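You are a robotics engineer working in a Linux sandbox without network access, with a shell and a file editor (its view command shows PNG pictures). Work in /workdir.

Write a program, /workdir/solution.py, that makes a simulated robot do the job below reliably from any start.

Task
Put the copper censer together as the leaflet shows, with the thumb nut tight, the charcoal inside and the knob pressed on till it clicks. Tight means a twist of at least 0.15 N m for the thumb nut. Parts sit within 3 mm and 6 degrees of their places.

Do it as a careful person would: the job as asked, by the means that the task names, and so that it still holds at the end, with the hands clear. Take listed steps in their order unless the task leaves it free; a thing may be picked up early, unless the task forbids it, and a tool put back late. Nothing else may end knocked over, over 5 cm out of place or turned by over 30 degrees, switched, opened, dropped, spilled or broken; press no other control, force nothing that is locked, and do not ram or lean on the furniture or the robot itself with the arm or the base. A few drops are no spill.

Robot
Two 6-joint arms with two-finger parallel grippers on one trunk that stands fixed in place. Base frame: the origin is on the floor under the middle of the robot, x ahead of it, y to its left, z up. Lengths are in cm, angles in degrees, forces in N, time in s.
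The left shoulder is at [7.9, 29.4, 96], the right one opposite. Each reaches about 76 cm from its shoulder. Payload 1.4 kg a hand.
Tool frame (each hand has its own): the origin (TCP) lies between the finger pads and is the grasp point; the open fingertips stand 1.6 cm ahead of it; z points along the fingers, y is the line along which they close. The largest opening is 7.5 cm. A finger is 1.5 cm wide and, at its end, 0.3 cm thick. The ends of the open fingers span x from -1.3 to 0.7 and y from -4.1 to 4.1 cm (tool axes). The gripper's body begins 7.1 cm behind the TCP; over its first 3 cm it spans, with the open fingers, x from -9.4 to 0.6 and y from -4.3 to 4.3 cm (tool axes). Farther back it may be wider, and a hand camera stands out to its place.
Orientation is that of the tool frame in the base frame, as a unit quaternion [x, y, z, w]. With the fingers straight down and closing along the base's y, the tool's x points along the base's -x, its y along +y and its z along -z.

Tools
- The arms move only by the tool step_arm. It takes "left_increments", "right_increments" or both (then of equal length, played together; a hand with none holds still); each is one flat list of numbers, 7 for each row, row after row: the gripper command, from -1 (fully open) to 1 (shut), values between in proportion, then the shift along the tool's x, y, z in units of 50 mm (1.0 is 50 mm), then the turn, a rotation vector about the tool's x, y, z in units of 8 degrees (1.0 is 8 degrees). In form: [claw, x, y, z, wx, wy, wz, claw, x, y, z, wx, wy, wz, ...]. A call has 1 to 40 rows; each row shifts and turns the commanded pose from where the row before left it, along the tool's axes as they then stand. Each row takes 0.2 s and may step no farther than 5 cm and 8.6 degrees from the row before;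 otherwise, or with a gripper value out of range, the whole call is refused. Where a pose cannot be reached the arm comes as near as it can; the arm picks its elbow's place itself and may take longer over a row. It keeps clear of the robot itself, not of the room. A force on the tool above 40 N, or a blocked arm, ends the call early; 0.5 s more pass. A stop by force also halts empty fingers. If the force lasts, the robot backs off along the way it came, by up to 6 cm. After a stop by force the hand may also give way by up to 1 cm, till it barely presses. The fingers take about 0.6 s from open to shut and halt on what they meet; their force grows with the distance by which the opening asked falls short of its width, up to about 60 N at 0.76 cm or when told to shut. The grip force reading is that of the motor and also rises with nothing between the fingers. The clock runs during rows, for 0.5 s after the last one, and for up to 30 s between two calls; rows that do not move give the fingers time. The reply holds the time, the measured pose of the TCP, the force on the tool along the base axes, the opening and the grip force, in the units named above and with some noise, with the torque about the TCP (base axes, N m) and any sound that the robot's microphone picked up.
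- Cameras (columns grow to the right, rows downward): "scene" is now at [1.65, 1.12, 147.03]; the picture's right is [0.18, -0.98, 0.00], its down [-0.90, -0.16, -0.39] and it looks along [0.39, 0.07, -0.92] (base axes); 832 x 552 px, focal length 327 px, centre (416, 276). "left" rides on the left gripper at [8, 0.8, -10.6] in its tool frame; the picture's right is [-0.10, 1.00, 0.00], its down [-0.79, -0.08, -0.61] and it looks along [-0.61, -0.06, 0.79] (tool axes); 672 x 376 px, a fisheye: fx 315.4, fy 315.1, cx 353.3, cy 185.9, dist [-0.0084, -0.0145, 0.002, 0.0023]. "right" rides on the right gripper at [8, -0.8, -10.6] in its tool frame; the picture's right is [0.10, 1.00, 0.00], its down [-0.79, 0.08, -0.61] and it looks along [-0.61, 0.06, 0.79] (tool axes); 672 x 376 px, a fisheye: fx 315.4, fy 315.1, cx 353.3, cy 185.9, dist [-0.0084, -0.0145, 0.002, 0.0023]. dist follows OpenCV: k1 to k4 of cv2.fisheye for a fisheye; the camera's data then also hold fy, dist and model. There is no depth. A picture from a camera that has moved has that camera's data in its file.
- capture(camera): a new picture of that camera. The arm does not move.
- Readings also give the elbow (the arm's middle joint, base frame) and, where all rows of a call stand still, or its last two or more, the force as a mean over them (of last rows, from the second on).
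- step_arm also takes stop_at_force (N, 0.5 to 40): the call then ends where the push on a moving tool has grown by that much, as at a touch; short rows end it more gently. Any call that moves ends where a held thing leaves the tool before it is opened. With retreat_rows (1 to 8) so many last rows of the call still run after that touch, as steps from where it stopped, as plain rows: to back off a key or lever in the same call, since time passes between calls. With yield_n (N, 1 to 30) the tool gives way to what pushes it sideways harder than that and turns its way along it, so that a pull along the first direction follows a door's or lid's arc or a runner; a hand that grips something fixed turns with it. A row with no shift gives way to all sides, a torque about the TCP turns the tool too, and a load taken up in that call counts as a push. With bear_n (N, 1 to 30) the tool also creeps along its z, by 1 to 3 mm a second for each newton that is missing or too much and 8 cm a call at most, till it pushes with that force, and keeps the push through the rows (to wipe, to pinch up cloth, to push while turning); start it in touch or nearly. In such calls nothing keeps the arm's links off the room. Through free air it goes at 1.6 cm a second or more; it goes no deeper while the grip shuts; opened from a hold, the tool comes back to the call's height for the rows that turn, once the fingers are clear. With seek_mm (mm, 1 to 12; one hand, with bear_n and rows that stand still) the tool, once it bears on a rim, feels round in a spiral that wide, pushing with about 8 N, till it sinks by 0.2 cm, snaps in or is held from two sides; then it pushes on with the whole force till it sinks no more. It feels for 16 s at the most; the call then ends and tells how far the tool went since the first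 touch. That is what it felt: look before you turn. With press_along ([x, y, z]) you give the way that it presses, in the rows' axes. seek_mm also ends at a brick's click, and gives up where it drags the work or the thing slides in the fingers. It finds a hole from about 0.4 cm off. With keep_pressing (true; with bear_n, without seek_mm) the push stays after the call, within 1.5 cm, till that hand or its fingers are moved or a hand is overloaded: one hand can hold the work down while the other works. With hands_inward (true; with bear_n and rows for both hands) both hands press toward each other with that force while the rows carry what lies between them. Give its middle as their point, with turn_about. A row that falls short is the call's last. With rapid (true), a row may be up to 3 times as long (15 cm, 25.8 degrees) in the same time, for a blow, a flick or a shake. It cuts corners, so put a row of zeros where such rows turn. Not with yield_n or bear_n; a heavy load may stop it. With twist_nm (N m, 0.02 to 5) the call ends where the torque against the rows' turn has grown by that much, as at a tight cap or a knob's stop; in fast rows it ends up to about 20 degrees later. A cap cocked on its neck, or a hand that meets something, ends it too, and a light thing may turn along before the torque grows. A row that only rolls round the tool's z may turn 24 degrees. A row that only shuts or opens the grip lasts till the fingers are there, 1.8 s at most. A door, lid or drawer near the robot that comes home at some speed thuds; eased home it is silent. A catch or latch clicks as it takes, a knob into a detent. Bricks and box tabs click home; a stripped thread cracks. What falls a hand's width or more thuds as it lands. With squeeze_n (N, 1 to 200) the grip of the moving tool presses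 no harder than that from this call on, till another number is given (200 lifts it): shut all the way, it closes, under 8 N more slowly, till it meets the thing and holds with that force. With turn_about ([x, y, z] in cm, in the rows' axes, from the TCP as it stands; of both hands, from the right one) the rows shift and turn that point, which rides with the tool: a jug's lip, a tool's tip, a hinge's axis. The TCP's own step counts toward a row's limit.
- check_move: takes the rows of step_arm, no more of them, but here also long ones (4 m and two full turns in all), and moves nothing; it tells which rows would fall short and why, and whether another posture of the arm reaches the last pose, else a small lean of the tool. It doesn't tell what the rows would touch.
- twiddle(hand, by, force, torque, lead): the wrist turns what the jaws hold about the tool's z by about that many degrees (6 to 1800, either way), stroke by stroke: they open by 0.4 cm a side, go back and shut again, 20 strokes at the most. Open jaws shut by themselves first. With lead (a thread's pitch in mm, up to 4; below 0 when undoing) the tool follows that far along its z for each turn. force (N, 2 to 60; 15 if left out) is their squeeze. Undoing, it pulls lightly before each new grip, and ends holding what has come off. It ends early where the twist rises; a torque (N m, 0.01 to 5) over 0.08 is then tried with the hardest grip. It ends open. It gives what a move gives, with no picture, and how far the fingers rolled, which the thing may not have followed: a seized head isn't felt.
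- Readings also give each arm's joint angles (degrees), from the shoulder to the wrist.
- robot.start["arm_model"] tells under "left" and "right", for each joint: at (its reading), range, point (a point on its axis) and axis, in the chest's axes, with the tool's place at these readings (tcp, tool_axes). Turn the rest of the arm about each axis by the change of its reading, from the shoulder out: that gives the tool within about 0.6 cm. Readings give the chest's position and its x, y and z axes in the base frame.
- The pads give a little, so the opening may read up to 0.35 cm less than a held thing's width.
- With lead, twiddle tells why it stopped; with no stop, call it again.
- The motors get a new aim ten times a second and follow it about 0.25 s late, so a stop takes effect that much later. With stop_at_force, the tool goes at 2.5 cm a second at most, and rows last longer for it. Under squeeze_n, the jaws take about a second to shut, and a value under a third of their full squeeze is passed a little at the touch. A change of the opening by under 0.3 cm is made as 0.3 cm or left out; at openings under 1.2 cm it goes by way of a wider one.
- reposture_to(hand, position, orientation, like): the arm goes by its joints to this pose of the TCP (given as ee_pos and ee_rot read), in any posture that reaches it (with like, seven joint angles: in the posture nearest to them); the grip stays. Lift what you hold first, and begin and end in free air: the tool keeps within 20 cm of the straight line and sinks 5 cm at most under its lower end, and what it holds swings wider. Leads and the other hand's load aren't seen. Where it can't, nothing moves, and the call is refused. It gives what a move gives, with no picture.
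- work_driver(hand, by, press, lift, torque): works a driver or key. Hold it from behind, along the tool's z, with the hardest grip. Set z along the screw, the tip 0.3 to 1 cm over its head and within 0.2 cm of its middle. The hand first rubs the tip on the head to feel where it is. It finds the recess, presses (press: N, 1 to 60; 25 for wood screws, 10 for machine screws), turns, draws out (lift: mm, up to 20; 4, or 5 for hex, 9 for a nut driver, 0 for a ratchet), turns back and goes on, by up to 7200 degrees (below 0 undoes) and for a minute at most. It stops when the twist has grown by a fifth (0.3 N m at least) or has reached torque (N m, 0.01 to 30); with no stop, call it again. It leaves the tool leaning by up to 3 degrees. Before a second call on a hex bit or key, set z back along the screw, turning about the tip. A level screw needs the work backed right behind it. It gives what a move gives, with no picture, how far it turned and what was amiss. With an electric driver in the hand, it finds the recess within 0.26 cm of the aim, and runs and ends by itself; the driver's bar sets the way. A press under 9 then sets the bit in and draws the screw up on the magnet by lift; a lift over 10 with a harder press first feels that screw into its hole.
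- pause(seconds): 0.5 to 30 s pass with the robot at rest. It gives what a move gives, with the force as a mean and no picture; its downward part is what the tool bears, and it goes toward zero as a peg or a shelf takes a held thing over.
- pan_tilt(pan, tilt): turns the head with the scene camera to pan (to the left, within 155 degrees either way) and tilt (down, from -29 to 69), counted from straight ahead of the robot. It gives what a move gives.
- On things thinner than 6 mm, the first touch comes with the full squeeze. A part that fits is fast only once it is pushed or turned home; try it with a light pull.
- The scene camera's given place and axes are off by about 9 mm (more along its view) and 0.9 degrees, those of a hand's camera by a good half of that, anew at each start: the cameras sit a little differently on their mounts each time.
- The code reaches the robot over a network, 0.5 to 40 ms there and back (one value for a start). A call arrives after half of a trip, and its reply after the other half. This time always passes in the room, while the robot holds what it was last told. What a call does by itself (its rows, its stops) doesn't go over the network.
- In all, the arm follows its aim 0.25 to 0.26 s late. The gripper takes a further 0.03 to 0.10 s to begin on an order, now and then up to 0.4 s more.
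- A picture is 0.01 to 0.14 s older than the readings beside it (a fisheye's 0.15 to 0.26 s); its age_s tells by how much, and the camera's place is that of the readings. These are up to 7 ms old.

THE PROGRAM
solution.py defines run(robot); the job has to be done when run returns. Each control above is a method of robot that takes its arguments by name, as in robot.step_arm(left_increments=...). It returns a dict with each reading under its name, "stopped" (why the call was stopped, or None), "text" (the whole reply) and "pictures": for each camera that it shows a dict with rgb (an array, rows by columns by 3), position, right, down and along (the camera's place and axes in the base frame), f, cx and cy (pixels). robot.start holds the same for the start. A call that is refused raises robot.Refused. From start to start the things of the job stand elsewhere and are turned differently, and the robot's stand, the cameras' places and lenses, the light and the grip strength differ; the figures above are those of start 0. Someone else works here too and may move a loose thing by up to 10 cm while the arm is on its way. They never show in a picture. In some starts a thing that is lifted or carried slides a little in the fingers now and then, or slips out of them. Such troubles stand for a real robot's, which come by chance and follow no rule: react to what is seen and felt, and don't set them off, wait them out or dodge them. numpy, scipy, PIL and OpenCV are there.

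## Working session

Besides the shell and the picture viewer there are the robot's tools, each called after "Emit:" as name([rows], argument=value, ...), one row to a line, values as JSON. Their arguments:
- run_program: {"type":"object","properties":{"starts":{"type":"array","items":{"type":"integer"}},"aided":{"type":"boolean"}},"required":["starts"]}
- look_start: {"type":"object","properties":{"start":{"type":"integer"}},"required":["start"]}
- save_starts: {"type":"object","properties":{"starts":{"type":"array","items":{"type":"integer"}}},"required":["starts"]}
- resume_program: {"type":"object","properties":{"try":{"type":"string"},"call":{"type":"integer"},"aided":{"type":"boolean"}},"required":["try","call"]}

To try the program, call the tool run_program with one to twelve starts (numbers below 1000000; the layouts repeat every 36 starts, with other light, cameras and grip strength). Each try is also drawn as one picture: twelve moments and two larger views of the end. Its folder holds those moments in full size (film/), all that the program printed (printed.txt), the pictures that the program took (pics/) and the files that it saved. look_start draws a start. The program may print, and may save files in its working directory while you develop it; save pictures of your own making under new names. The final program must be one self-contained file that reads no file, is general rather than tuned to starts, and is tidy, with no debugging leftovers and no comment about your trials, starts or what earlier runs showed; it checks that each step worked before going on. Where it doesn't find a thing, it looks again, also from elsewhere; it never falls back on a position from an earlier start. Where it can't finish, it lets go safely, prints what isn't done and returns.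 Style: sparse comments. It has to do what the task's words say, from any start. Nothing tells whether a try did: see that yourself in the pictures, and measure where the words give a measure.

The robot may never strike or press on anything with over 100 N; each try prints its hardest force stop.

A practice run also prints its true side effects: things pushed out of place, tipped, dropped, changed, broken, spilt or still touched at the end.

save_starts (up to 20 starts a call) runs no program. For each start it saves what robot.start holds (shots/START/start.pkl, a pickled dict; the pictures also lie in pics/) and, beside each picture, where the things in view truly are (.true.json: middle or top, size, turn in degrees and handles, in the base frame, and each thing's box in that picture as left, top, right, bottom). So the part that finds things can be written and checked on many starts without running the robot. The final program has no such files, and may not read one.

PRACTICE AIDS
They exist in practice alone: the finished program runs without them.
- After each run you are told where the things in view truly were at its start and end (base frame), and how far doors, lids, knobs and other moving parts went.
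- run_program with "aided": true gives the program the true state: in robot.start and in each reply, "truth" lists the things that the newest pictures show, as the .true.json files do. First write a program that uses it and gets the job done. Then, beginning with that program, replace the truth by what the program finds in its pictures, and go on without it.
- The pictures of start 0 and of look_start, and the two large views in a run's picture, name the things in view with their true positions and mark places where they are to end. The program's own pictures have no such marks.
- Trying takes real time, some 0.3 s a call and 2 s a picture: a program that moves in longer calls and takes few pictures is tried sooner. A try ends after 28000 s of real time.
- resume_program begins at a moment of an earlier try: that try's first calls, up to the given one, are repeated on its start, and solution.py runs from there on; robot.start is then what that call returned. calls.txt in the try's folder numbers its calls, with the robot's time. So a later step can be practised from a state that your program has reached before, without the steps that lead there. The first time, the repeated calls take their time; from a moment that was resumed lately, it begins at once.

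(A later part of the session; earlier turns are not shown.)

```bash
cd /workdir; cat dev/motion.py dev/shapes.py dev/seats.py
```

```text
from collections import namedtuple

import numpy as np
import cv2
from scipy.spatial.transform import Rotation

TABLE, FULL_OPEN = 74.0, 7.5
UP = np.array([0.0, 0.0, 1.0])

# The joints that move, the play that friction leaves in each, and how far each gives under a load.
MOVING = [0, 1, 3, 4, 5, 6]
PLAY = np.array([0.45, 0.038, 0.037, 0.95, 0.85, 0.85])
GIVE = np.array([0, 0.009, 0.005, 0.02, 0.03, 0.03])


def turn(v):
    return cv2.Rodrigues(np.asarray(v, float))[0]


def turn_of(R):
    return Rotation.from_matrix(R).as_rotvec()


def unit(v):
    return v / np.linalg.norm(v, axis=-1, keepdims=True)


def eased(rows):
    """Shares of a move, one for each row, slow at both ends."""
    n = int(1.4 * rows) + 1
    u = np.arange(1, n + 1) / n
    return 0.25 * u + 0.75 * u * u * (3 - 2 * u)


def attitude(yaw, lean, bank=0.0):
    """Fingers down, then leaning by `lean` degrees toward the heading `yaw`."""
    R = Rotation.from_euler('ZXY', [yaw, bank, -lean], degrees=True).as_matrix()
    return R @ np.diag([-1.0, 1.0, -1.0])


def tipping(yaw, tilt):
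    """The turn that tips a thing as a hand leans."""
    return attitude(yaw, tilt) @ attitude(yaw, 0).T


class Trouble(Exception):
    pass


class Arm:
    """One arm. Poses are true ones, as far as its camera tells; moves make up for the play in each joint."""

    def __init__(self, link, name):
        self.link, self.name = link, name
        model = link.state['arm_model'][name]
        chest = np.array(link.state['chest position'], float)
        self.zero = np.array(model['at'])[MOVING]
        self.limits = np.array(model['range'])[MOVING]
        self.points = np.array(model['point'])[MOVING] + chest
        self.axes = unit(np.array(model['axis'])[MOVING])
        self.tcp = np.array(model['tcp']) + chest
        self.tool = Rotation.from_matrix(np.array(model['tool_axes']).T).as_matrix()
        self.base = self.points[0, :2]
        self.side = 1 if self.base[1] > 0 else -1
        self.claw = -1.0
        self.shift, self.twist = np.zeros(3), np.zeros(3)
        self.sag, self.stiffness, self.weight = np.zeros(6), np.ones(6), 0.0
        self.doubt = np.diag(np.r_[[0.5] * 3, [0.05] * 3] ** 2)
        self.load = self.hold = self.hold_seen = self.route = self.mount = self.grey = self.view = None
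        self.read()
        self.aim, self.seen_from = self.q.copy(), self.p

    def chain(self, q):
        """The tool's pose as the motors tell it, with each joint's axis and a point on that."""
        R, t, axes, points = np.eye(3), np.zeros(3), [], []
        for a, p, d in zip(self.axes, self.points, np.radians(q - self.zero)):
            axes.append(R @ a)
            points.append(R @ p + t)
            Q = turn(a * d)
            t, R = t + R @ (p - Q @ p), R @ Q
        return R @ self.tcp + t, R @ self.tool, np.array(axes), np.array(points)

    def jacobian(self, q):
        p, R, axes, points = self.chain(q)
        return p + self.shift, turn(self.twist @ axes[3:]) @ R, np.vstack([np.cross(axes, p - points).T, axes.T])

    def fk(self, q):
        p, R, axes, _ = self.chain(q)
        return p + self.shift, turn(self.twist @ axes[3:]) @ R

    def ik(self, p, R, q=None, spare=0.0):
        """Joint angles for a pose, or None where it is out of reach."""
        q = np.array([-self.side * self.heading(p), 25, 90, 55, 90, 0] if q is None else q, float)
        weight = np.array([1, 1, 1, 20, 20, 20.0])
        low, high = self.limits[:, 0] + 2 + spare, self.limits[:, 1] - 2 - spare
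        low[2] = 24 + 6 * spare
        for _ in range(25):
            p0, R0, J = self.jacobian(q)
            e, J = np.r_[p - p0, turn_of(R @ R0.T)] * weight, J * weight[:, None]
            if np.abs(e).max() < 2e-3:
                return q
            d = np.degrees(np.linalg.solve(J.T @ J + 0.05 * np.eye(6), J.T @ e))
            q = np.clip(q + d * min(1, 25 / np.abs(d).max()), low, high)
        return None

    def reaches(self, p, R, rise):
        q = self.ik(p, R, spare=2)
        return q is not None and self.ik(p + UP * rise, R, q, spare=1) is not None

    def heading(self, p):
        return np.degrees(np.arctan2(p[1] - self.base[1], p[0] - self.base[0]))

    def read(self):
        """Take the readings; the TCP's and the elbow's places refine the rounded joint angles."""
        s, n = self.link.state, self.name
        q = np.array(s[n + '_joint angles'])[MOVING]
        p, R, axes, points = self.chain(q)
        elbow = np.zeros((3, 6))
        elbow[:, :2] = np.cross(axes[:2], points[2] - points[:2]).T
        read = Rotation.from_quat(s[n + '_ee_rot']).as_matrix()
        A = np.vstack([np.cross(axes, p - points).T / 0.01, axes.T / 7e-4, elbow / 0.015, np.eye(6) / 5e-4])
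        b = np.r_[(s[n + '_ee_pos'] - p) / 0.01, turn_of(read @ R.T) / 7e-4,
                  (s[n + '_elbow'] - points[2]) / 0.015, np.zeros(6)]
        self.q = q + np.degrees(np.linalg.lstsq(A, b, rcond=None)[0])
        self.p, self.R = self.fk(self.q)
        self.width = s[n + '_gripper_width']

    def correct(self, shift, twist):
        self.shift = self.shift + shift
        self.twist = self.twist + np.linalg.solve(self.chain(self.q)[2][3:].T, twist)
        self.p, self.R = self.fk(self.q)

    def spot(self, point):
        """Where a point that is given in tool axes stands."""
        return self.p + self.R @ point

    def held(self):
        return self.hold.moved(self.R, self.p)

    def play(self, aims, **options):
        """Send a list of joint aims as rows."""
        for i in range(0, len(aims), 40):
            rows, (p0, R0) = [], self.chain(self.aim)[:2]
            for q in aims[i:i + 40]:
                p, R = self.chain(q)[:2]
                rows += [self.claw, *(R0.T @ (p - p0) / 5), *(np.degrees(turn_of(R0.T @ R)) / 8)]
                p0, R0 = p, R
            options[self.name + '_increments'] = [float(v) for v in rows]
            stopped = self.link.call('step_arm', **options)['stopped']
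            self.aim = self.q.copy() if stopped else q
            self.check_load('left the tool' in (stopped or ''))
            if stopped:
                raise Trouble(stopped)

    def check_load(self, lost=False):
        if self.load and (lost or self.width < 0.5 * GRIPS[self.load.name].width):
            self.load.at[:2] = self.held().at[:2]
            name, self.load, self.hold = self.load.name, None, None
            self.bear(0)
            raise Trouble(f'the {NAMES[name]} slipped out of the fingers')

    def bear(self, weight):
        self.sag = self.sag + GIVE * self.jacobian(self.q)[2][2] * (weight - self.weight)
        self.weight = weight

    def usual_play(self, q):
        """Each joint's play; at the shoulder and the elbow it grows with the load that they bear."""
        p, _, _, points = self.chain(q)
        play = PLAY.copy()
        play[1:3] *= np.maximum(np.linalg.norm((p - points[1:3])[:, :2], axis=1), 18) * (1 + self.weight / 30)
        return play

    def follow(self, path, free=True, force=0.0):
        """Run through a joint path, leading each joint by its play in the way that it goes; press down with `force`."""
        start, begun, path = self.q.copy(), self.p, np.array(path)
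        idle = np.abs(path - start).max(0) < 0.15
        lead = self.aim - start - self.sag + GIVE * self.jacobian(start)[2][2] * force
        anchor, aims = start.copy(), []
        for q in path:
            going, play = np.abs(q - anchor) > 0.06, self.usual_play(q) * self.stiffness
            wanted = np.where(going, np.sign(q - anchor) * play, np.clip(lead, -play, play))
            lead = lead + np.clip(wanted * ~idle - lead, -2.5, 2.5)
            anchor = np.where(going, q, anchor)
            aims.append(np.where(idle, start, q) + self.sag + lead - GIVE * self.jacobian(q)[2][2] * force)
        self.play(self.in_steps(aims + aims[-1:]))
        if free:
            late = path[-1] - (path[-4] if len(path) > 3 else start)
            driven = ~idle & (np.abs(late) > 0.15) & (np.sign(late) == np.sign(lead))
            off = self.aim - self.q - self.sag
            slid = idle & (np.abs(self.q - start) > 0.3)
            miss = np.where(driven, path[-1] - self.q, off - np.clip(off, -1.3 * play, 1.3 * play) * ~slid)
            share = np.where(driven, np.clip(np.linalg.norm(self.p - begun) / 15, 0.2, 0.7), 0.7)
            self.sag = self.sag + (0.7 + share) / 2 * miss
            self.stiffness = np.clip(self.stiffness * (1 + np.sign(lead) * (0.7 - share) / 2 * miss / play), 0.6, 1.5)

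    def in_steps(self, aims):
        out, last = [], self.aim
        for q in aims:
            (p0, R0), (p1, R1) = self.fk(last), self.fk(q)
            n = int(max(np.linalg.norm(p1 - p0) / 4.5, np.degrees(np.linalg.norm(turn_of(R0.T @ R1))) / 8)) + 1
            out += [last + (q - last) * (k + 1) / n for k in range(n)]
            last = q
        return out

    def line(self, p, R, step, q=None):
        """Joint path along a straight line, eased at both ends; None where part of it is out of reach."""
        q = self.q if q is None else q
        p0, R0 = self.fk(q)
        w = turn_of(R @ R0.T)
        path = []
        for u in eased(max(np.linalg.norm(p - p0) / step, np.degrees(np.linalg.norm(w)) / (2.0 + step))):
            q = self.ik(p0 + u * (p - p0), turn(u * w) @ R0, q)
            if q is None:
                return None
            path.append(q)
        return path

    def sweep(self, goal, step=3.0, q=None):
        """Joint path straight in the joints."""
        q = self.q if q is None else q
        rows = max(np.linalg.norm(self.fk(goal)[0] - self.fk(q)[0]) / step, np.abs(goal - q).max() / (2.0 + step))
        return [q + u * (goal - q) for u in eased(rows)]

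    def way(self, p, R, step, q=None):
        """A straight line where the arm can follow one, else a sweep; None where the pose is out of reach."""
        goal = self.ik(p, R)
        return self.line(p, R, step, q) or (None if goal is None else self.sweep(goal, step, q))

    def orbit(self, centre, roll, p, R, rise=0.0, step=8):
        """Joint path that turns the pose (p, R) about an upright axis till the hand's roll is about `roll`."""
        path, q, angle = [], self.q, self.roll() - roll
        off, askew = self.p - p, turn_of(self.R @ R.T)
        for u in eased(abs(angle) / step):
            Q, fade = turn(np.radians(angle) * u * UP), max(1 - 2 * u, 0)
            q = self.ik(centre + Q @ (p + fade * off - centre) + UP * rise * u, Q @ turn(fade * askew) @ R, q)
            if q is None:
                break
            path.append(q)
        if not path:
            raise Trouble(f'the {self.name} arm has no room to turn')
        return path

    def roll(self):
        """The last joint's angle, clockwise as the hand looks."""
        return self.q[5] * np.sign(self.axes[5] @ self.tool[:, 2])

    def yaw(self):
        return np.degrees(np.arctan2(-self.R[0, 1], self.R[1, 1]))

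    def go(self, p, R, step=1.5, free=True):
        path = self.way(p, R, step)
        if path is None:
            raise Trouble(f'the {self.name} arm cannot reach {np.round(p, 1)}')
        self.follow(path, free)

    def turns_to(self, point, goal):
        """The turns of the shoulder and the wrist alone that bring a point of the tool (tool axes) to `goal`."""
        q = self.q.copy()
        for _ in range(4):
            p, R, J = self.jacobian(q)
            J = J[:3] + np.cross(J[3:].T, R @ point).T
            q[[1, 3, 4]] += np.degrees(np.linalg.solve(J[:, [1, 3, 4]], goal - p - R @ point))
        return q - self.q

    def nudge(self, point, goal, within=0.05, tries=6):
        """Set the wrist so that the shoulder alone will lower a point to `goal`. A run-up makes joints stop truly."""
        for _ in range(tries):
            need = self.turns_to(point, goal) * [0, 0, 0, 1, 1, 0]
            need *= np.abs(need) > np.degrees(within / 24)
            if not need.any():
                return
            back = np.where(np.abs(need) < 1.5, need - 2.0 * (need != 0), 0)
            rows = int(np.abs(need - back).max() / 0.7) + 1
            self.follow([self.q + back * u for u in (0.5, 1, 1) if back.any()]
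                        + [self.q + back + (need - back) * min(k / rows, 1) for k in range(1, rows + 2)])
            dbg('      nudge', need[3:5], '->', self.turns_to(point, goal)[3:5], 'stiff', self.stiffness[3:5])

    def dip(self, point, z, force=4.0, free=False):
        """Take a point to the level z by the shoulder alone, on an arc that the other joints' play cannot spoil."""
        way = np.sign(self.spot(point)[2] - z)
        for first in (True, False, False, False, False):
            lever = -self.jacobian(self.q)[2][2, 1]
            left = way * np.degrees((self.spot(point)[2] - z) / lever)
            beyond = way * (self.aim - self.q - self.sag)[1] - self.usual_play(self.q)[1] * self.stiffness[1]
            spare = force * lever * GIVE[1] - beyond
            if left < 0.2 or spare < 0.15:
                break
            if first:
                rows = int(left / 0.45) + 2
                self.follow([self.q + way * left * (k + 1) / rows * np.eye(6)[1] for k in range(rows)], free)
            else:
                self.play([self.aim + way * min(left + 0.2, spare, 0.7) * np.eye(6)[1]] * 2)
            dbg('      dip', (self.p + self.R @ point)[2] - z, 'aim-q', (self.aim - self.q)[1], 'sag', self.sag[1], 'play', self.usual_play(self.q)[1] * self.stiffness[1])

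    def place(self, point, goal, within, level):
        """Bring a point to `goal` in free air, to `within` sideways and to `level` in height."""
        for _ in range(6):
            miss = self.spot(point) - goal
            if abs(miss[2]) > level:
                self.nudge(point, goal, 2 * within, 1)
                self.dip(point, goal[2], free=True)
            elif np.linalg.norm(miss[:2]) > within:
                self.nudge(point, goal + UP * miss[2], 0.7 * within, 2)

    def stir(self, small, large, turns=2):
        """Lead the wrist round a spiral from `small` to `large` degrees, and back to where it began."""
        u = np.arange(1, 6 * turns + 1) / (6 * turns)
        angle = 2 * np.pi * (turns * u + large)
        aims = np.tile(self.aim, (len(u) + 2, 1))
        aims[:-2, 3:5] += (small + (large - small) * u[:, None]) * np.c_[np.cos(angle), np.sin(angle)]
        self.play(list(aims))

    def push(self, way, rows=2):
        """Move the aim by `way`, whatever the arm does: it gives way, so this sets how hard it presses."""
        step = np.degrees(np.linalg.solve(self.jacobian(self.q)[2], np.r_[way, 0, 0, 0]))
        self.play([self.aim + step * (k + 1) / rows for k in range(rows)])

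    def press(self, point, force):
        """Push straight down with a point of the tool: each joint's aim leads by what its share of the force needs."""
        _, R, J = self.jacobian(self.q)
        lever = -(J[:3] + np.cross(J[3:].T, R @ point).T)[2]
        load = GIVE * lever * force
        goal = self.q + self.sag + load + np.clip(load, -self.usual_play(self.q), self.usual_play(self.q))
        self.play([self.aim + u * (goal - self.aim) for u in eased(max(np.abs(goal - self.aim).max(), 2))])

    def rest(self):
        """Wait till the arm has stopped creeping."""
        for _ in range(4):
            before = self.p
            self.link.call('pause', seconds=0.5)
            self.check_load()
            if np.linalg.norm(self.p - before) < 0.06:
                break

    def grip(self, width, squeeze=200, rows=2):
        self.claw = float(np.clip(1 - 2 * width / FULL_OPEN, -1, 1))
        self.play([self.aim] * rows, squeeze_n=squeeze)


class Link:
    """The robot, with its newest readings."""

    def __init__(self, robot):
        self.robot, self.state, self.arms, self.heard = robot, robot.start, [], ''
        self.arms = [Arm(self, 'left'), Arm(self, 'right')]

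    def call(self, control, **arguments):
        try:
            reply = getattr(self.robot, control)(**arguments)
        except self.robot.Refused as refusal:
            raise Trouble(f'{control} was refused: {refusal}') from refusal
        self.heard += str(reply.get('heard', ''))
        if 'left_ee_pos' in reply:
            self.state = reply
            for arm in self.arms:
                arm.read()
        return reply


SHAPES = {
    'foot': Shape(('green', [(0, 0), (5.29, 0), (5.59, 0.31), (5.59, 1.56), (4.89, 2.24), (3.6, 2.4), (0.29, 2.4)]),
                  ('brass', [(0.29, 2.4), (0.29, 9.11), (0.19, 9.29), (0, 9.29)]), solid=False),
    'stem': Shape(('wood', [(0.36, 0), (1.39, 0), (1.39, 0.84), (0.98, 1.28), (1.27, 1.87), (1.27, 2.08), (0.98, 2.65),
                            (1.4, 3.12), (1.4, 3.97), (0.36, 3.97), (0.36, 0)]), creases=[(0.36, 3.97)]),
    'dish': Shape(('brass', [(1, 0), (2.76, 0), (2.8, 1.18), (2.63, 1.18), (2.59, 0.22), (0.31, 0.22), (0.31, 0),
                             (1, 0)])),
    'bowl': Shape(('copper', [(0.28, 0), (1.65, 0), (1.65, 0.3), (1.5, 0.3), (1.5, 1.6), (3.05, 1.6), (4.12, 2.55),
                              (4.66, 3.94), (4.84, 4.96), (4.5, 4.96), (4.41, 3.94), (3.95, 2.75), (2.95, 1.79),
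                              (0.28, 1.79), (0.28, 0)]), creases=[(4.5, 4.96), (0.28, 1.79)]),
    'nut': Shape(('brass', [(0.29, 0), (0.93, 0), (0.93, 0.49), (1.37, 0.49), (1.37, 1.25), (1.24, 1.38), (0.29, 1.38),
                            (0.29, 0)]), creases=[(0.29, 1.38)]),
    'pan': Shape(('black', [(0, 2.57), (2.3, 2.57), (2.3, 0), (2.48, 0), (2.47, 3.27), (2.3, 3.27), (2.3, 2.77),
                            (0, 2.77)]), mark=(2.7, 0.18, -1, 0.4)),
    'disc': Shape(('black', [(0, 0), (1.55, 0), (1.64, 0.09), (1.64, 1.19), (1.55, 1.28), (0, 1.28)]),
                  mark=(1.11, 1.6, 1, 1.0)),
    'lid': Shape(('copper', [(0, 0), (4.46, 0), (4.46, 0.56), (4.94, 0.56), (4.94, 0.78), (4.65, 0.78), (4.36, 1.9),
                             (3.5, 2.98), (2.65, 3.62), (0.84, 4.1)]),
                 ('brass', [(0.84, 4.1), (0.84, 5.57), (0.35, 5.57), (0.35, 6.32), (0.23, 6.47), (0, 6.47)])),
    'knob': Shape(('wood', [(0, 0), (1.01, 0), (1.23, 0.37), (1.23, 1.62), (0.56, 2.42), (0, 2.5)])),
}
NAMES = {'foot': 'foot', 'stem': 'stem', 'dish': 'ash dish', 'bowl': 'bowl', 'nut': 'thumb nut', 'pan': 'fire pan',
         'disc': 'charcoal', 'lid': 'lid', 'knob': 'knob'}
BY_SIZE = ('foot', 'lid', 'bowl', 'dish', 'pan', 'stem', 'disc', 'nut', 'knob')

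# The height of each part's underside in the finished censer, in the leaflet's order.
SEATS = {'foot': 0.0, 'stem': 2.4, 'dish': 6.4, 'bowl': 6.67, 'nut': 8.45, 'pan': 8.45, 'disc': 11.22, 'lid': 11.07,
         'knob': 16.68}
SUPPORTS = {'pan': 'bowl', 'disc': 'pan', 'lid': 'bowl', 'knob': 'lid'}
SLACK = {'pan': 0.17, 'disc': 0.19, 'lid': 0.22, 'knob': 0.25}
DEPTHS = {'lid': 0.22, 'knob': 0.35}
THREADED = ('stem', 'dish', 'bowl')
ROD, PAN_RIM = 9.29, 0.5
PITCH, STROKE, TURNING_WIDTH, TIGHT = 0.1, 104, 4.0, 0.15

# The tilts at which a fallen part can come to rest.
LIES = {'stem': (90,), 'dish': (90, 180), 'bowl': (43, 180), 'nut': (90, 180), 'pan': (90, 180), 'disc': (90,),
        'knob': (90,)}
REVERSIBLE = ('stem', 'disc')
ATTEMPTS = 10
```

```bash
cd /workdir; cat dev/bench.py dev/hands.py
```

```text
class Part(Body):
    def __init__(self, name, at, fitted=False, spare=0.0):
        super().__init__(SHAPES[name], at)
        self.name, self.fitted, self.spare = name, fitted or name == 'foot', spare
        self.doubt, self.stray, self.route = 2.0, np.zeros(2), None
        self.lost = self.missed = self.fallen = False


def grouped(parts):
    """The censer as far as it is built, then each loose part."""
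    stack = [part for part in parts if part.fitted]
    return [stack] * bool(stack) + [[part] for part in parts if not part.fitted]


class Bench:
    """What is known of the parts, and the ways of looking at them."""

    def __init__(self, robot):
        self.link = Link(robot)
        self.arms = self.link.arms
        self.parts = {name: Part(name, TABLE * UP) for name in BY_SIZE}
        for part in self.parts.values():
            part.lost = True
        self.scene_shift, self.bounds, self.leeway, self.retries, self.twists = np.zeros(3), None, 0, 0, []

    def standing(self):
        return [self.parts[name] for name in SEATS if not self.parts[name].lost]

    def others(self, part):
        return [other for other in self.standing() if other is not part]

    def groups(self):
        return grouped(self.standing())

    def scene(self, tilt=57):
        self.link.call('pan_tilt', pan=0, tilt=tilt)
        cam = Camera(self.link.call('capture', camera='scene')['pictures']['scene'])
        cam.at = cam.at + self.scene_shift
        cam.grey = table_colour(cam)
        cam.looks, cam.hidden = materials(cam, cam.grey), np.zeros(cam.rgb.shape[:2], np.float32)
        return cam

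    def picture(self, arm):
        """A picture of the hand's camera, with the tool's pose."""
        arm.rest()
        cam = Camera(self.link.call('capture', camera=arm.name)['pictures'][arm.name])
        p, R, axes, _ = arm.chain(arm.q)
        if arm.mount is None:
            offset, contrast = find_mount(cam, p, R, arm.width)
            if contrast < 0.25:
                raise Trouble(f'the {arm.name} camera does not show its fingers')
            arm.mount = ((cam.at - p) @ R, R.T @ cam.R, offset)
        place, facing, offset = arm.mount
        R = cam.R @ facing.T
        p, R = cam.at - R @ place + arm.shift, turn(arm.twist @ axes[3:]) @ R
        cam.at, cam.R = p + R @ (place + offset), R @ facing
        if arm.grey is None:
            arm.grey = table_colour(cam)
        cam.looks, cam.hidden = materials(cam, arm.grey), finger_mask(cam, p, R, arm.width)
        return cam, p, R

    def look(self, arm, wanted=None, ignored=None):
        """Fit the hand's true pose, the held part and the places of the parts in view; gives the parts seen."""
        cam, p, R = self.picture(arm)
        gone = np.linalg.norm(arm.p - arm.seen_from)
        arm.doubt = arm.doubt + np.diag(np.r_[[0.05 + 0.008 * gone] * 3, [np.radians(0.3 + 0.025 * gone)] * 3] ** 2)
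        arm.seen_from = arm.p
        if arm.load:
            self.check_hold(arm, cam, p, R)
        held = [arm.hold.moved(R, p)] if arm.load else []
        found = []
        for group in filter(None, ([part for part in group if part is not ignored] for group in self.groups())):
            middle = np.mean([part.middle() for part in group], 0)
            far = np.linalg.norm(middle - cam.at)
            if far < 48 and unit(middle - cam.at) @ cam.R[:, 2] > 0.45 and not group[0].missed:
                blur = np.sqrt(group[0].doubt ** 2 + arm.doubt[0, 0] + arm.doubt[3, 3] * far ** 2)
                reach = np.clip(2.5 * blur, 2.5 if wanted in group else 1.0, 4.5)
                others = [part for part in self.standing() if part not in group] + held
                score, shift = search(cam, group, reach, others, (0.95, 1.0, 1.05) if blur > 0.8 else (1.0,))
                dbg('   search', group[-1].name, score and round(score, 2), shift, round(reach, 1))
                if score and score > (0.5 if group[0].shape.solid else 0.35):
                    found.append((group, middle, shift))
                elif score is not None and score < 0.2 and not group[0].fitted:
                    group[0].missed = in_view(cam, group[0], others) > 0.3 + far / 150
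                    dbg('! MISSED' if group[0].missed else '   search hidden', group[0].name)
        seen = self.fit_view(arm, cam, p, found, held)
        arm.view = cam
        dbg_look(self, arm, cam, seen)
        return seen

    def fit_view(self, arm, cam, p, found, held):
        """Least squares for the hand's pose (six numbers) and each found group's place on the table (two each)."""
        n = 6 + 2 * len(found)
        prior = np.diag(np.r_[np.zeros(6), np.repeat([group[0].doubt ** -2 for group, _, _ in found], 2)])
        prior[:6, :6] = np.linalg.inv(arm.doubt)

        def rows(i, X, G):
            J = np.zeros((len(G), n))
            J[:, :6], J[:, 6 + 2 * i:8 + 2 * i] = -np.c_[G, np.cross(X - p, G)], G[:, :2]
            return J

        H, g = prior.copy(), np.zeros(n)
        for i, (_, middle, shift) in enumerate(found):
            G = Body(None, middle, middle + shift - cam.at).axes().T * [[1], [1], [0.08]]
            G *= cam.f[0] / np.linalg.norm(middle - cam.at) / 1.5
            J = rows(i, middle, G)
            H, g = H + J.T @ J, g + J.T @ G @ shift
        x, at, R, shares = np.linalg.solve(H, g), cam.at, cam.R, []
        for reach in (6, 4, 3, 2, 2, 0):
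            cam.at, cam.R = p + x[:3] + turn(x[3:6]) @ (at - p), turn(x[3:6]) @ R
            if not reach:
                break
            bodies = {part: Body(part.shape, part.at, part.up) for part in self.standing()}
            for i, (group, _, _) in enumerate(found):
                for part in group:
                    bodies[part].at[:2] += x[6 + 2 * i:8 + 2 * i]
            front = [body.moved(turn(x[3:6]), p + x[:3] - turn(x[3:6]) @ p) for body in held]
            H, g, shares = prior.copy(), -prior @ x, []
            for i, (group, _, _) in enumerate(found):
                fits = []
                for part in group:
                    others = [body for other, body in bodies.items() if other is not part] + front
                    X, G, offset, weight, share = evidence(cam, bodies[part], others, reach)
                    J = rows(i, X, G)
                    H, g = H + J.T @ (J * weight[:, None]), g + J.T @ (weight * offset)
                    clash = not part.fitted and any(within(bodies[part], bodies[other]) for other in self.others(part))
                    fits.append((share * (not clash), len(X) + 1e-6))
                shares.append(np.average(*np.array(fits).T[:1], weights=np.array(fits)[:, 1]))
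            x = x + np.linalg.solve(H, g)
        dbg('   fit', x[:3], np.degrees(x[3:6]), ' '.join(f'{f[0][-1].name}:{s:.2f}' for f, s in zip(found, shares)))
        if min(shares, default=1) < 0.3:
            cam.at, cam.R = at, R
            return self.fit_view(arm, cam, p, [f for f, s in zip(found, shares) if s > min(shares)], held)
        arm.correct(x[:3], x[3:6])
        arm.doubt = np.linalg.inv(H)[:6, :6]
        for i, (group, _, _) in enumerate(found):
            for part in group:
                part.at[:2] += x[6 + 2 * i:8 + 2 * i]
                part.doubt = 0.5
        return [part for group, _, _ in found for part in group]

    def check_hold(self, arm, cam, p, R):
        """Fit the held part in the fingers. After the first look, only a clearly better fit counts as a slide."""
        body, others = arm.hold.moved(R, p), self.standing()
        if body.shape.mark and body.at[2] < TABLE + SEATS[arm.load.name] + 3.5 and \
                np.linalg.norm((body.at - self.parts['foot'].at)[:2]) < 5:
            return
        points = max((~match(cam, body, others, 2)[4]).sum(), 15)

        def score(fit):
            return on_edges(*match(cam, fit, others, 2)[2:]) / points

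        best, near = body, fit_body(cam, body, others, 0.1, 1.5)[0]
        dbg('   hold', round(score(body), 2), round(score(near), 2), (near.at - body.at) @ R, np.degrees(near.up - body.up) @ R)
        if score(near) > max(score(body) + 0.25 * arm.hold_seen, 0.35):
            best = near
        if score(near) < 0.7:
            pad, (across, closing, _) = p + R @ PAD, R.T
            starts = [body.moved(np.eye(3), search(cam, [body], 1.2, others, (0.95, 1.0, 1.05))[1])]
            pivots = map(turn, 0.15 * np.array([across, -across, closing, -closing]))
            starts += [body.moved(Q, pad - Q @ pad) for Q in pivots]
            slid = max((fit_body(cam, start, others, 0.6, 8, (10, 7, 5, 3, 2, 2))[0] for start in starts), key=score)
            dbg('   hold again', round(score(slid), 2), (slid.at - body.at) @ R, np.degrees(slid.up - body.up) @ R)
            if score(slid) > max(score(near) + 0.15, 0.55) and np.linalg.norm(slid.middle() - body.middle()) < 1.6:
                best = slid
        arm.hold, arm.hold_seen = best.moved(R.T, -R.T @ p), True


def require(missing):
    if missing:
        raise Trouble('cannot find the ' + ', the '.join(NAMES[part.name] for part in missing))


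class Handler(Planner):
    """Takes parts up and puts them down."""

    def find(self, cam, groups):
        """Search a picture for lost groups of parts; gives those that it does not show."""
        for group in groups:
            base = group[0]
            fallen = self.bounds is not None and base.name in LIES
            poses = lies(base) if fallen else [(0, 0)]
            ways = [group] if base.fitted else [[resting(base.shape, base.at, *pose)] for pose in poses]
            _, at, way = max(((*find_on_table(cam, way, self.standing()), way) for way in ways), key=lambda f: f[0])
            if at is not None:
                shift = at - way[0].at
                for part, body in zip(group, way):
                    part.at, part.up, part.doubt = body.at + shift, body.up, 2.0 if self.bounds is None else 1.0
                    part.lost, part.missed, part.fallen = False, False, fallen
                dbg('found', base.name, round(_, 2), at, round(base.tilt()), (base.middle() - TRUTH[base.name]['centre'])[:2] if base.name in TRUTH else '')
        return [group for group in groups if group[0].lost]

    def survey(self):
        """Park both arms and find the parts in the scene picture; the hands look for what that does not show.

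        Gives the parts that are not to be found."""
        for arm in self.arms:
            self.park(arm)
        cam = self.scene()
        for group in self.groups():
            score = search(cam, group, 1.2, [part for part in self.standing() if part not in group])[0]
            dbg('   still', group[0].name, score)
            for part in group:
                part.lost = group[0].missed or (score is not None and score < 0.4)
        lost = [part for part in self.parts.values() if part.lost and all(arm.load is not part for arm in self.arms)]
        groups = self.find(cam, grouped(lost))
        if groups:
            groups = self.find(self.scene(50), groups)
        if self.bounds is None and self.standing():
            self.bounds = find_bounds(cam, self.standing())
        for aside in (14, 30, 0) if self.bounds else ():
            for arm in self.arms:
                if groups and not arm.load:
                    self.overlook(arm, aside)
                    groups = self.find(arm.view, groups)
        return [group[0] for group in groups]

    def overlook(self, arm, aside):
        """Look over the table with a hand's camera."""
        middle = np.array([self.bounds[0] + 15, np.mean(self.bounds[1]), TABLE])
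        top = max(part.top() for part in self.parts.values())
        p = np.array([min(middle[0] - 8, 40), middle[1] * 0.5 + arm.side * aside, max(TABLE + 19, top + 8)])
        self.travel(arm, p, attitude(arm.heading(middle), 16))
        self.look(arm)

    def get_bearings(self):
        """Find the parts, then look with each hand's camera, which also shows how far the scene camera is off."""
        require(self.survey())
        sighted = {part: part.at.copy() for part in self.standing() if part.doubt > 1}
        for arm in self.arms:
            self.overlook(arm, 9)
        shift = np.median([part.at - at for part, at in sighted.items()] or [np.zeros(3)], 0)
        front, span, leaflet = self.bounds
        self.bounds = (front + shift[0], np.add(span, shift[1]), np.add(leaflet, shift[[0, 1, 1]]))
        self.scene_shift = self.scene_shift + shift
        dbg('bounds', self.bounds, shift)

    def park(self, arm):
        p = np.array([20.0, arm.side * 50, 100])
        if np.linalg.norm(arm.p - p) > 5:
            if self.bounds is None:
                arm.follow(arm.sweep(arm.ik(p, attitude(arm.heading(p), 15))))
            else:
                self.travel(arm, p, attitude(arm.heading(p), 15), 4.0)

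    def within_reach(self, arm, p, R):
        """The pose, leaning further out where the arm would not reach it otherwise."""
        out, across, _ = attitude(arm.heading(p), 0).T * [[-1], [1], [1]]
        more = max(least_lean(arm, p) - np.degrees(np.arcsin(R[:, 2] @ out)), 0)
        if arm.ik(p, R, arm.q, spare=1) is not None:
            return p, R
        for extra in np.arange(more, more + 25, 4):
            if arm.ik(p, turn(-np.radians(extra) * across) @ R, spare=1) is not None:
                return p, turn(-np.radians(extra) * across) @ R
        return p, R

    def travel(self, arm, p, R, step=2.5):
        """Go to a pose by the lowest way that is clear."""
        for other in self.arms:
            if other is not arm and np.linalg.norm(p[:2] - [20, arm.side * 50]) > 5:
                self.park(other)
        balls = hand_balls(max(arm.width, FULL_OPEN * (1 - arm.claw) / 2), arm.hold)
        (p, R), best = self.within_reach(arm, p, R), None
        for z in np.arange(min(arm.p[2], p[2]), max(TABLE + 33, p[2] + 1), 2.0):
            start, end = (np.r_[at[:2], max(z, at[2])] for at in (arm.p, p))
            rise = arm.way(*self.within_reach(arm, start, arm.R), 2.0) if start[2] > arm.p[2] + 0.1 else [arm.q]
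            over = arm.ik(*self.within_reach(arm, end, R))
            if rise is None or over is None:
                continue
            across = arm.sweep(over, step, rise[-1])
            sink = arm.way(p, R, 1.5, over) if end[2] > p[2] + 0.1 else []
            if sink is None:
                continue
            ps, Rs = (np.array(v) for v in zip(*map(arm.fk, arm.sweep(over, 1.0, rise[-1]))))
            gaps = np.minimum(room(ps, Rs, balls, self.standing(), self.bounds[2]),
                              (ps[:, 2:] + Rs[:, 2] @ balls[:, :3].T - balls[:, 3]).min(1) - TABLE)
            margin = np.min(gaps - np.clip(0.6 + 0.3 * np.linalg.norm(ps - p, axis=1), 0, 2.5))
            if not best or margin > best[0]:
                best = (margin, rise + across + sink)
            if margin > 0:
                break
        if not best or best[0] < -2.5:
            raise Trouble(f'the {arm.name} arm has no clear way to {np.round(p)}')
        dbg('travel', arm.name, p, 'z', z, 'margin', round(best[0], 1), len(best[1]))
        arm.follow(best[1])
        dbg('   at', arm.p - p, np.degrees(turn_of(arm.R @ R.T)), 'sag', arm.sag)

    def rise(self, arm, z):
        p, R = self.within_reach(arm, np.r_[arm.p[:2], z], arm.R)
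        for _ in range(5):
            arm.go(p, R, step=1.0)
            dbg('   lift', arm.p - p, arm.sag)
            if arm.p[2] > z - 0.7:
                break

    def sight(self, arm, part, ignored=None):
        if part not in self.look(arm, part, ignored):
            next(group for group in self.groups() if part in group)[0].missed = True
            raise Trouble(f'the {NAMES[part.name]} is not where it was')
        if not part.fitted:
            self.check_table()

    def check_table(self):
        for part in self.standing():
            if part.missed:
                raise Trouble(f'the {NAMES[part.name]} is not where it was')

    def grasp(self, part, route):
        arm, grip = route.arm, grip_of(part.name, route.side)

        def pose(above):
            p, R = taking_pose(part, route.yaw, route.lean, route.side)
            return p + above * unit(UP - R[2, 1] * R[:, 1]), R

        dbg('PICK', part.name, route[2:], arm.name)
        p, R = pose(0)
        clear = part.top() - (p + R @ PAD)[2] + 0.8
        arm.claw = 1 - 2 * (grip.width + 1.2 if part.at[2] > TABLE + 5 else grip.opening) / FULL_OPEN
        self.travel(arm, *pose(clear + 3.5))
        self.sight(arm, part)
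        for _ in range(4):
            if not part.fallen and arm.ik(*pose(0), spare=2.3) is None:
                route = route._replace(lean=route.lean + 1.5)
                dbg('   leaning', route.lean)
        arm.go(*self.within_reach(arm, *pose(clear + 0.5 + max(abs(R[2, 0]) - 0.45, 0) * 3)), step=0.9)
        self.sight(arm, part)
        arm.go(*pose(0.1), step=0.7)
        self.sight(arm, part)
        p, R = pose(0)
        dbg('   miss', arm.p - p)
        if np.linalg.norm((arm.p - p)[:2]) > 0.7:
            arm.go(p, R, step=0.5)
        arm.place(PAD, p + R @ PAD, 0.15, 0.22)
        dbg('   miss', arm.p - p)
        if np.linalg.norm(arm.spot(PAD) - p - R @ PAD) > 0.75:
            raise Trouble(f'the fingers do not get round the {NAMES[part.name]}')
        arm.grip(0, grip.squeeze, 6)
        dbg('   width', arm.width, 'moved', arm.p - p)
        if abs(arm.width - grip.width) > 0.3:
            raise Trouble(f'the fingers missed the {NAMES[part.name]}')
        part.lost, part.fitted = True, part.name == 'foot'
        arm.load, arm.hold, arm.route = part, part.moved(arm.R.T, -arm.R.T @ arm.p), route
        arm.hold_seen = False
        arm.bear(grip.weight)
        if not route.side:
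            arm.hold.at[1] -= arm.hold.point(grip.height)[1]

    def pick(self, part, route):
        arm = route.arm
        self.grasp(part, route)
        self.rise(arm, arm.p[2] + 2.0)
        meant = arm.hold.middle()
        self.look(arm)
        if np.linalg.norm(arm.hold.middle() - meant) > 1.1:
            raise Trouble(f'the {NAMES[part.name]} is badly held')

    def holding_pose(self, arm, at, yaw):
        """The tool's pose that has the held part at `at`: upright, or tipped as its route says."""
        Q = tipping(yaw, arm.route.tilt)
        R = Q @ attitude(yaw, arm.route.lean, -RIM_SLOPE * arm.route.side)
        askew = np.cross(R @ arm.hold.up, Q @ UP)
        R = turn(askew / max(np.linalg.norm(askew) / 0.06, 1) if arm.route.tilt else askew) @ R
        return at - R @ arm.hold.at, R

    def let_go(self, arm, gap):
        """Let the support take the weight, then open by `gap` on either side."""
        part = arm.load
        arm.bear(0)
        arm.press(PAD, 0)
        part.at[:2], part.doubt, part.lost = arm.held().at[:2], 0.5, False
        arm.load = arm.hold = None
        arm.grip(min(arm.width + 2 * gap, FULL_OPEN), rows=4)

    def withdraw(self, arm, part):
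        """Rise from a part; at first by the shoulder alone, so that the fingers do not stray sideways."""
        top = max(other.top() for other in self.standing()
                  if np.linalg.norm((other.at - part.at)[:2]) < 1)
        arm.dip(PAD, min(arm.spot(PAD)[2] + 1.6, part.top() + 1.0))
        self.rise(arm, max(top + 3.2, arm.p[2] + 1.0))

    def lower(self, arm, at, yaw, step=0.6, pushes=4):
        """Lower the held part till it rests at `at`; gives how far it stays above that."""
        arm.go(*self.holding_pose(arm, at - UP * 0.15, yaw), step=step, free=False)
        for _ in range(pushes):
            dbg('   lower', arm.held().at - at)
            if arm.held().at[2] < at[2] + 0.05:
                break
            arm.push(-0.4 * UP)
        return arm.held().at[2] - at[2]

    def shift_part(self, part, route):
        self.pick(part, route)
        self.put_down(route.arm, route.end, route.end_yaw)

    def put_down(self, arm, spot, yaw):
        part = arm.load
        goal = resting(part.shape, spot, yaw, arm.route.tilt)
        self.travel(arm, *self.holding_pose(arm, goal.at + UP * 2.0, yaw))
        self.look(arm)
        self.lower(arm, goal.at, yaw)
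        self.look(arm)
        part.at, part.up, part.fallen = goal.at, goal.up, part.fallen or arm.route.tilt != 0
        self.let_go(arm, 0.6)
        self.withdraw(arm, part)
        if not part.fallen:
            self.sight(arm, part)

    def put_aside(self, arm):
        place = self.free_place(arm, arm.load, [arm.route.lean + arm.route.tilt], arm.route.side)
        if not place:
            raise Trouble(f'there is no room for the {NAMES[arm.load.name]}')
        self.put_down(arm, *place)
```

```bash
cd /workdir; grep -nE "SET|SITS|PICK|RETRY|mark|share|STEP|==" runs/040_start260/dbg.txt | cut -c1-220 | tail -50
```

```text
1:0 STEP find the parts 1
36:12 STEP stand the foot within reach 5
38:12 PICK pan (15, 0, np.float64(42.912959734070846), np.float64(18.296333402675028), array([ 53.3 , -14.36,  74.  ]), 0) right
102:41 PICK foot (19, 0, np.float64(32.460319728599224), np.float64(42.382321709705806), array([36.41, -2.25, 74.  ]), 0) right
167:69 STEP put the stem on the rod 20
168:69 PICK stem (15, 0, np.float64(-59.69332013507784), np.float64(-46.439064306671376), array([36.52, -2.09, 76.4 ]), 0) left
306:117    share 0.9210526315789473 [ 0.03 -0.01 -0.07]
307:117    SITS stem (array([ 0.03, -0.01, -0.07]), np.float64(0.049851662235954136)) TRUE stem off [0. 0.] z 0.02 tilt 0 rel 132 base yaw -165
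308:117 STEP put the ash dish on the rod 24
309:117 PICK dish (15, 0, np.float64(-35.475933271839324), np.float64(-46.30715621846007), array([36.51, -1.93, 80.4 ]), 0) left
491:196    share 0.8571428571428571 [-0.05  0.07  0.1 ]
492:196    SITS dish (array([-0.05,  0.07,  0.1 ]), np.float64(1.2115704447888642)) TRUE dish off [0. 0.] z 0.01 tilt 0 rel 85 base yaw -165
493:196 STEP put the bowl on the rod 30
494:196 PICK bowl (15, 1, np.float64(-16.998351602586343), np.float64(-46.32914674614351), array([36.57, -2.02, 80.67]), 0) left
584:237    share 0.7658536585365854 [ 0.   -0.04 -0.02]
585:237    SITS bowl (array([ 0.  , -0.04, -0.02]), np.float64(0.8569475303231224)) TRUE bowl off [0. 0.] z 0.05 tilt 0 rel 73 base yaw -165
586:237 STEP start the thumb nut 36
587:237 PICK nut (10, 0, np.float64(20.227164380056134), np.float64(42.44169057610835), array([36.53, -2.08, 82.45]), 0) right
651:267 STEP tighten the thumb nut 39
726:365 STEP stand the fire pan in the bowl 44
727:365 PICK pan (15, 0, np.float64(18.080018757321312), np.float64(41.5911353435361), array([36.31, -3.1 , 82.45]), 0) right
773:396    SET [0. 0.] -> [-0.1   0.03] gap 0.25 -0.22 TRUE pan off [-0.2  0. ] z 0.11 tilt 1 rel 95 base yaw 34
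781:401    SET [ 0.04 -0.01] -> [ 0.03 -0.09] gap 0.25 -0.05 TRUE pan off [-0.1 -0.1] z 0.32 tilt 1 rel 95 base yaw 34
788:407    share 0.8034188034188035 [-0.1  -0.18 -0.02]
789:407    mark [0.08 0.1  0.  ] 0.99819225
790:407    SITS pan (array([-0.02, -0.08, -0.02]), 0.0) TRUE pan off [-0.1 -0.2] z 0.01 tilt 0 rel 95 base yaw 34
791:407 STEP lay the charcoal on the pan 46
792:407 PICK disc (15, 0, np.float64(-30.520083174838696), np.float64(40.61369897122021), array([36.36, -3.97, 85.22]), 0) right
842:434    SET [0. 0.] -> [-0.07  0.03] gap 0.25 -0.23 TRUE disc off [-0.2 -0.1] z 0.14 tilt 2 rel 83 base yaw 34
851:441    share 0.0 [0. 0. 0.]
852:441    mark [0.26 0.7  0.  ] 0.38773373
853:441    SITS disc None TRUE disc off [-0.6 -0.2] z 2.14 tilt 2 rel 106 base yaw 34
859:444    share 1.0 [0.68 0.38 0.  ]
860:444    mark [0.75 0.48 0.  ] 0.8386953
861:444    SITS disc (array([0.75, 0.48, 0.  ]), 0.0) TRUE disc off [0.7 0.4] z -0.06 tilt 0 rel 114 base yaw 34
862:444 PICK disc (15, 0, np.float64(40.61369897122021), np.float64(40.61369897122021), array([36.36, -3.97, 85.22]), 0) right
900:467    SET [0. 0.] -> [0.23 0.09] gap 0.25 0.23 TRUE disc off [-0.2 -0.3] z 0.44 tilt 5 rel 122 base yaw 34
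911:475    SET [-0.09 -0.04] -> [0.03 0.13] gap 0.25 0.28 TRUE disc off [-0.5 -0.3] z 0.54 tilt 6 rel 123 base yaw 34
925:485    SET [-0.1  -0.09] -> [-0.26 -0.11] gap 0.25 0.3 TRUE disc off [-0.6 -0.5] z 0.54 tilt 6 rel 123 base yaw 34
939:495    SET [ 0.   -0.04] -> [ 0.06 -0.09] gap 0.25 0.28 TRUE disc off [-0.4 -0.4] z 0.54 tilt 6 rel 122 base yaw 34
948:502    share 0.625 [0.1  0.11 0.  ]
949:502    mark [0.03 0.   0.  ] 0.685389
950:502    SITS disc (array([0.02, 0.  , 0.  ]), 0.0) TRUE disc off [-0.2 -0.3] z 0.34 tilt 13 rel 123 base yaw 34
951:502 STEP put the lid on 53
952:502 PICK lid (15, 0, np.float64(5.777635027203438), np.float64(40.45656720246965), array([36.37, -4.1 , 85.07]), 0) right
1009:536    share 0.9263565891472868 [-0.   -0.    0.01]
1010:536    SITS lid (array([-0.  , -0.  ,  0.01]), np.float64(0.31849093109407817)) TRUE lid off [0. 0.] z -0.01 tilt 0 rel 171 base yaw 34
1011:536 STEP press the knob on 56
1012:536 PICK knob (10, 0, np.float64(18.10720075111906), np.float64(40.561786816269006), array([36.33, -4.04, 90.68]), 0) right
```

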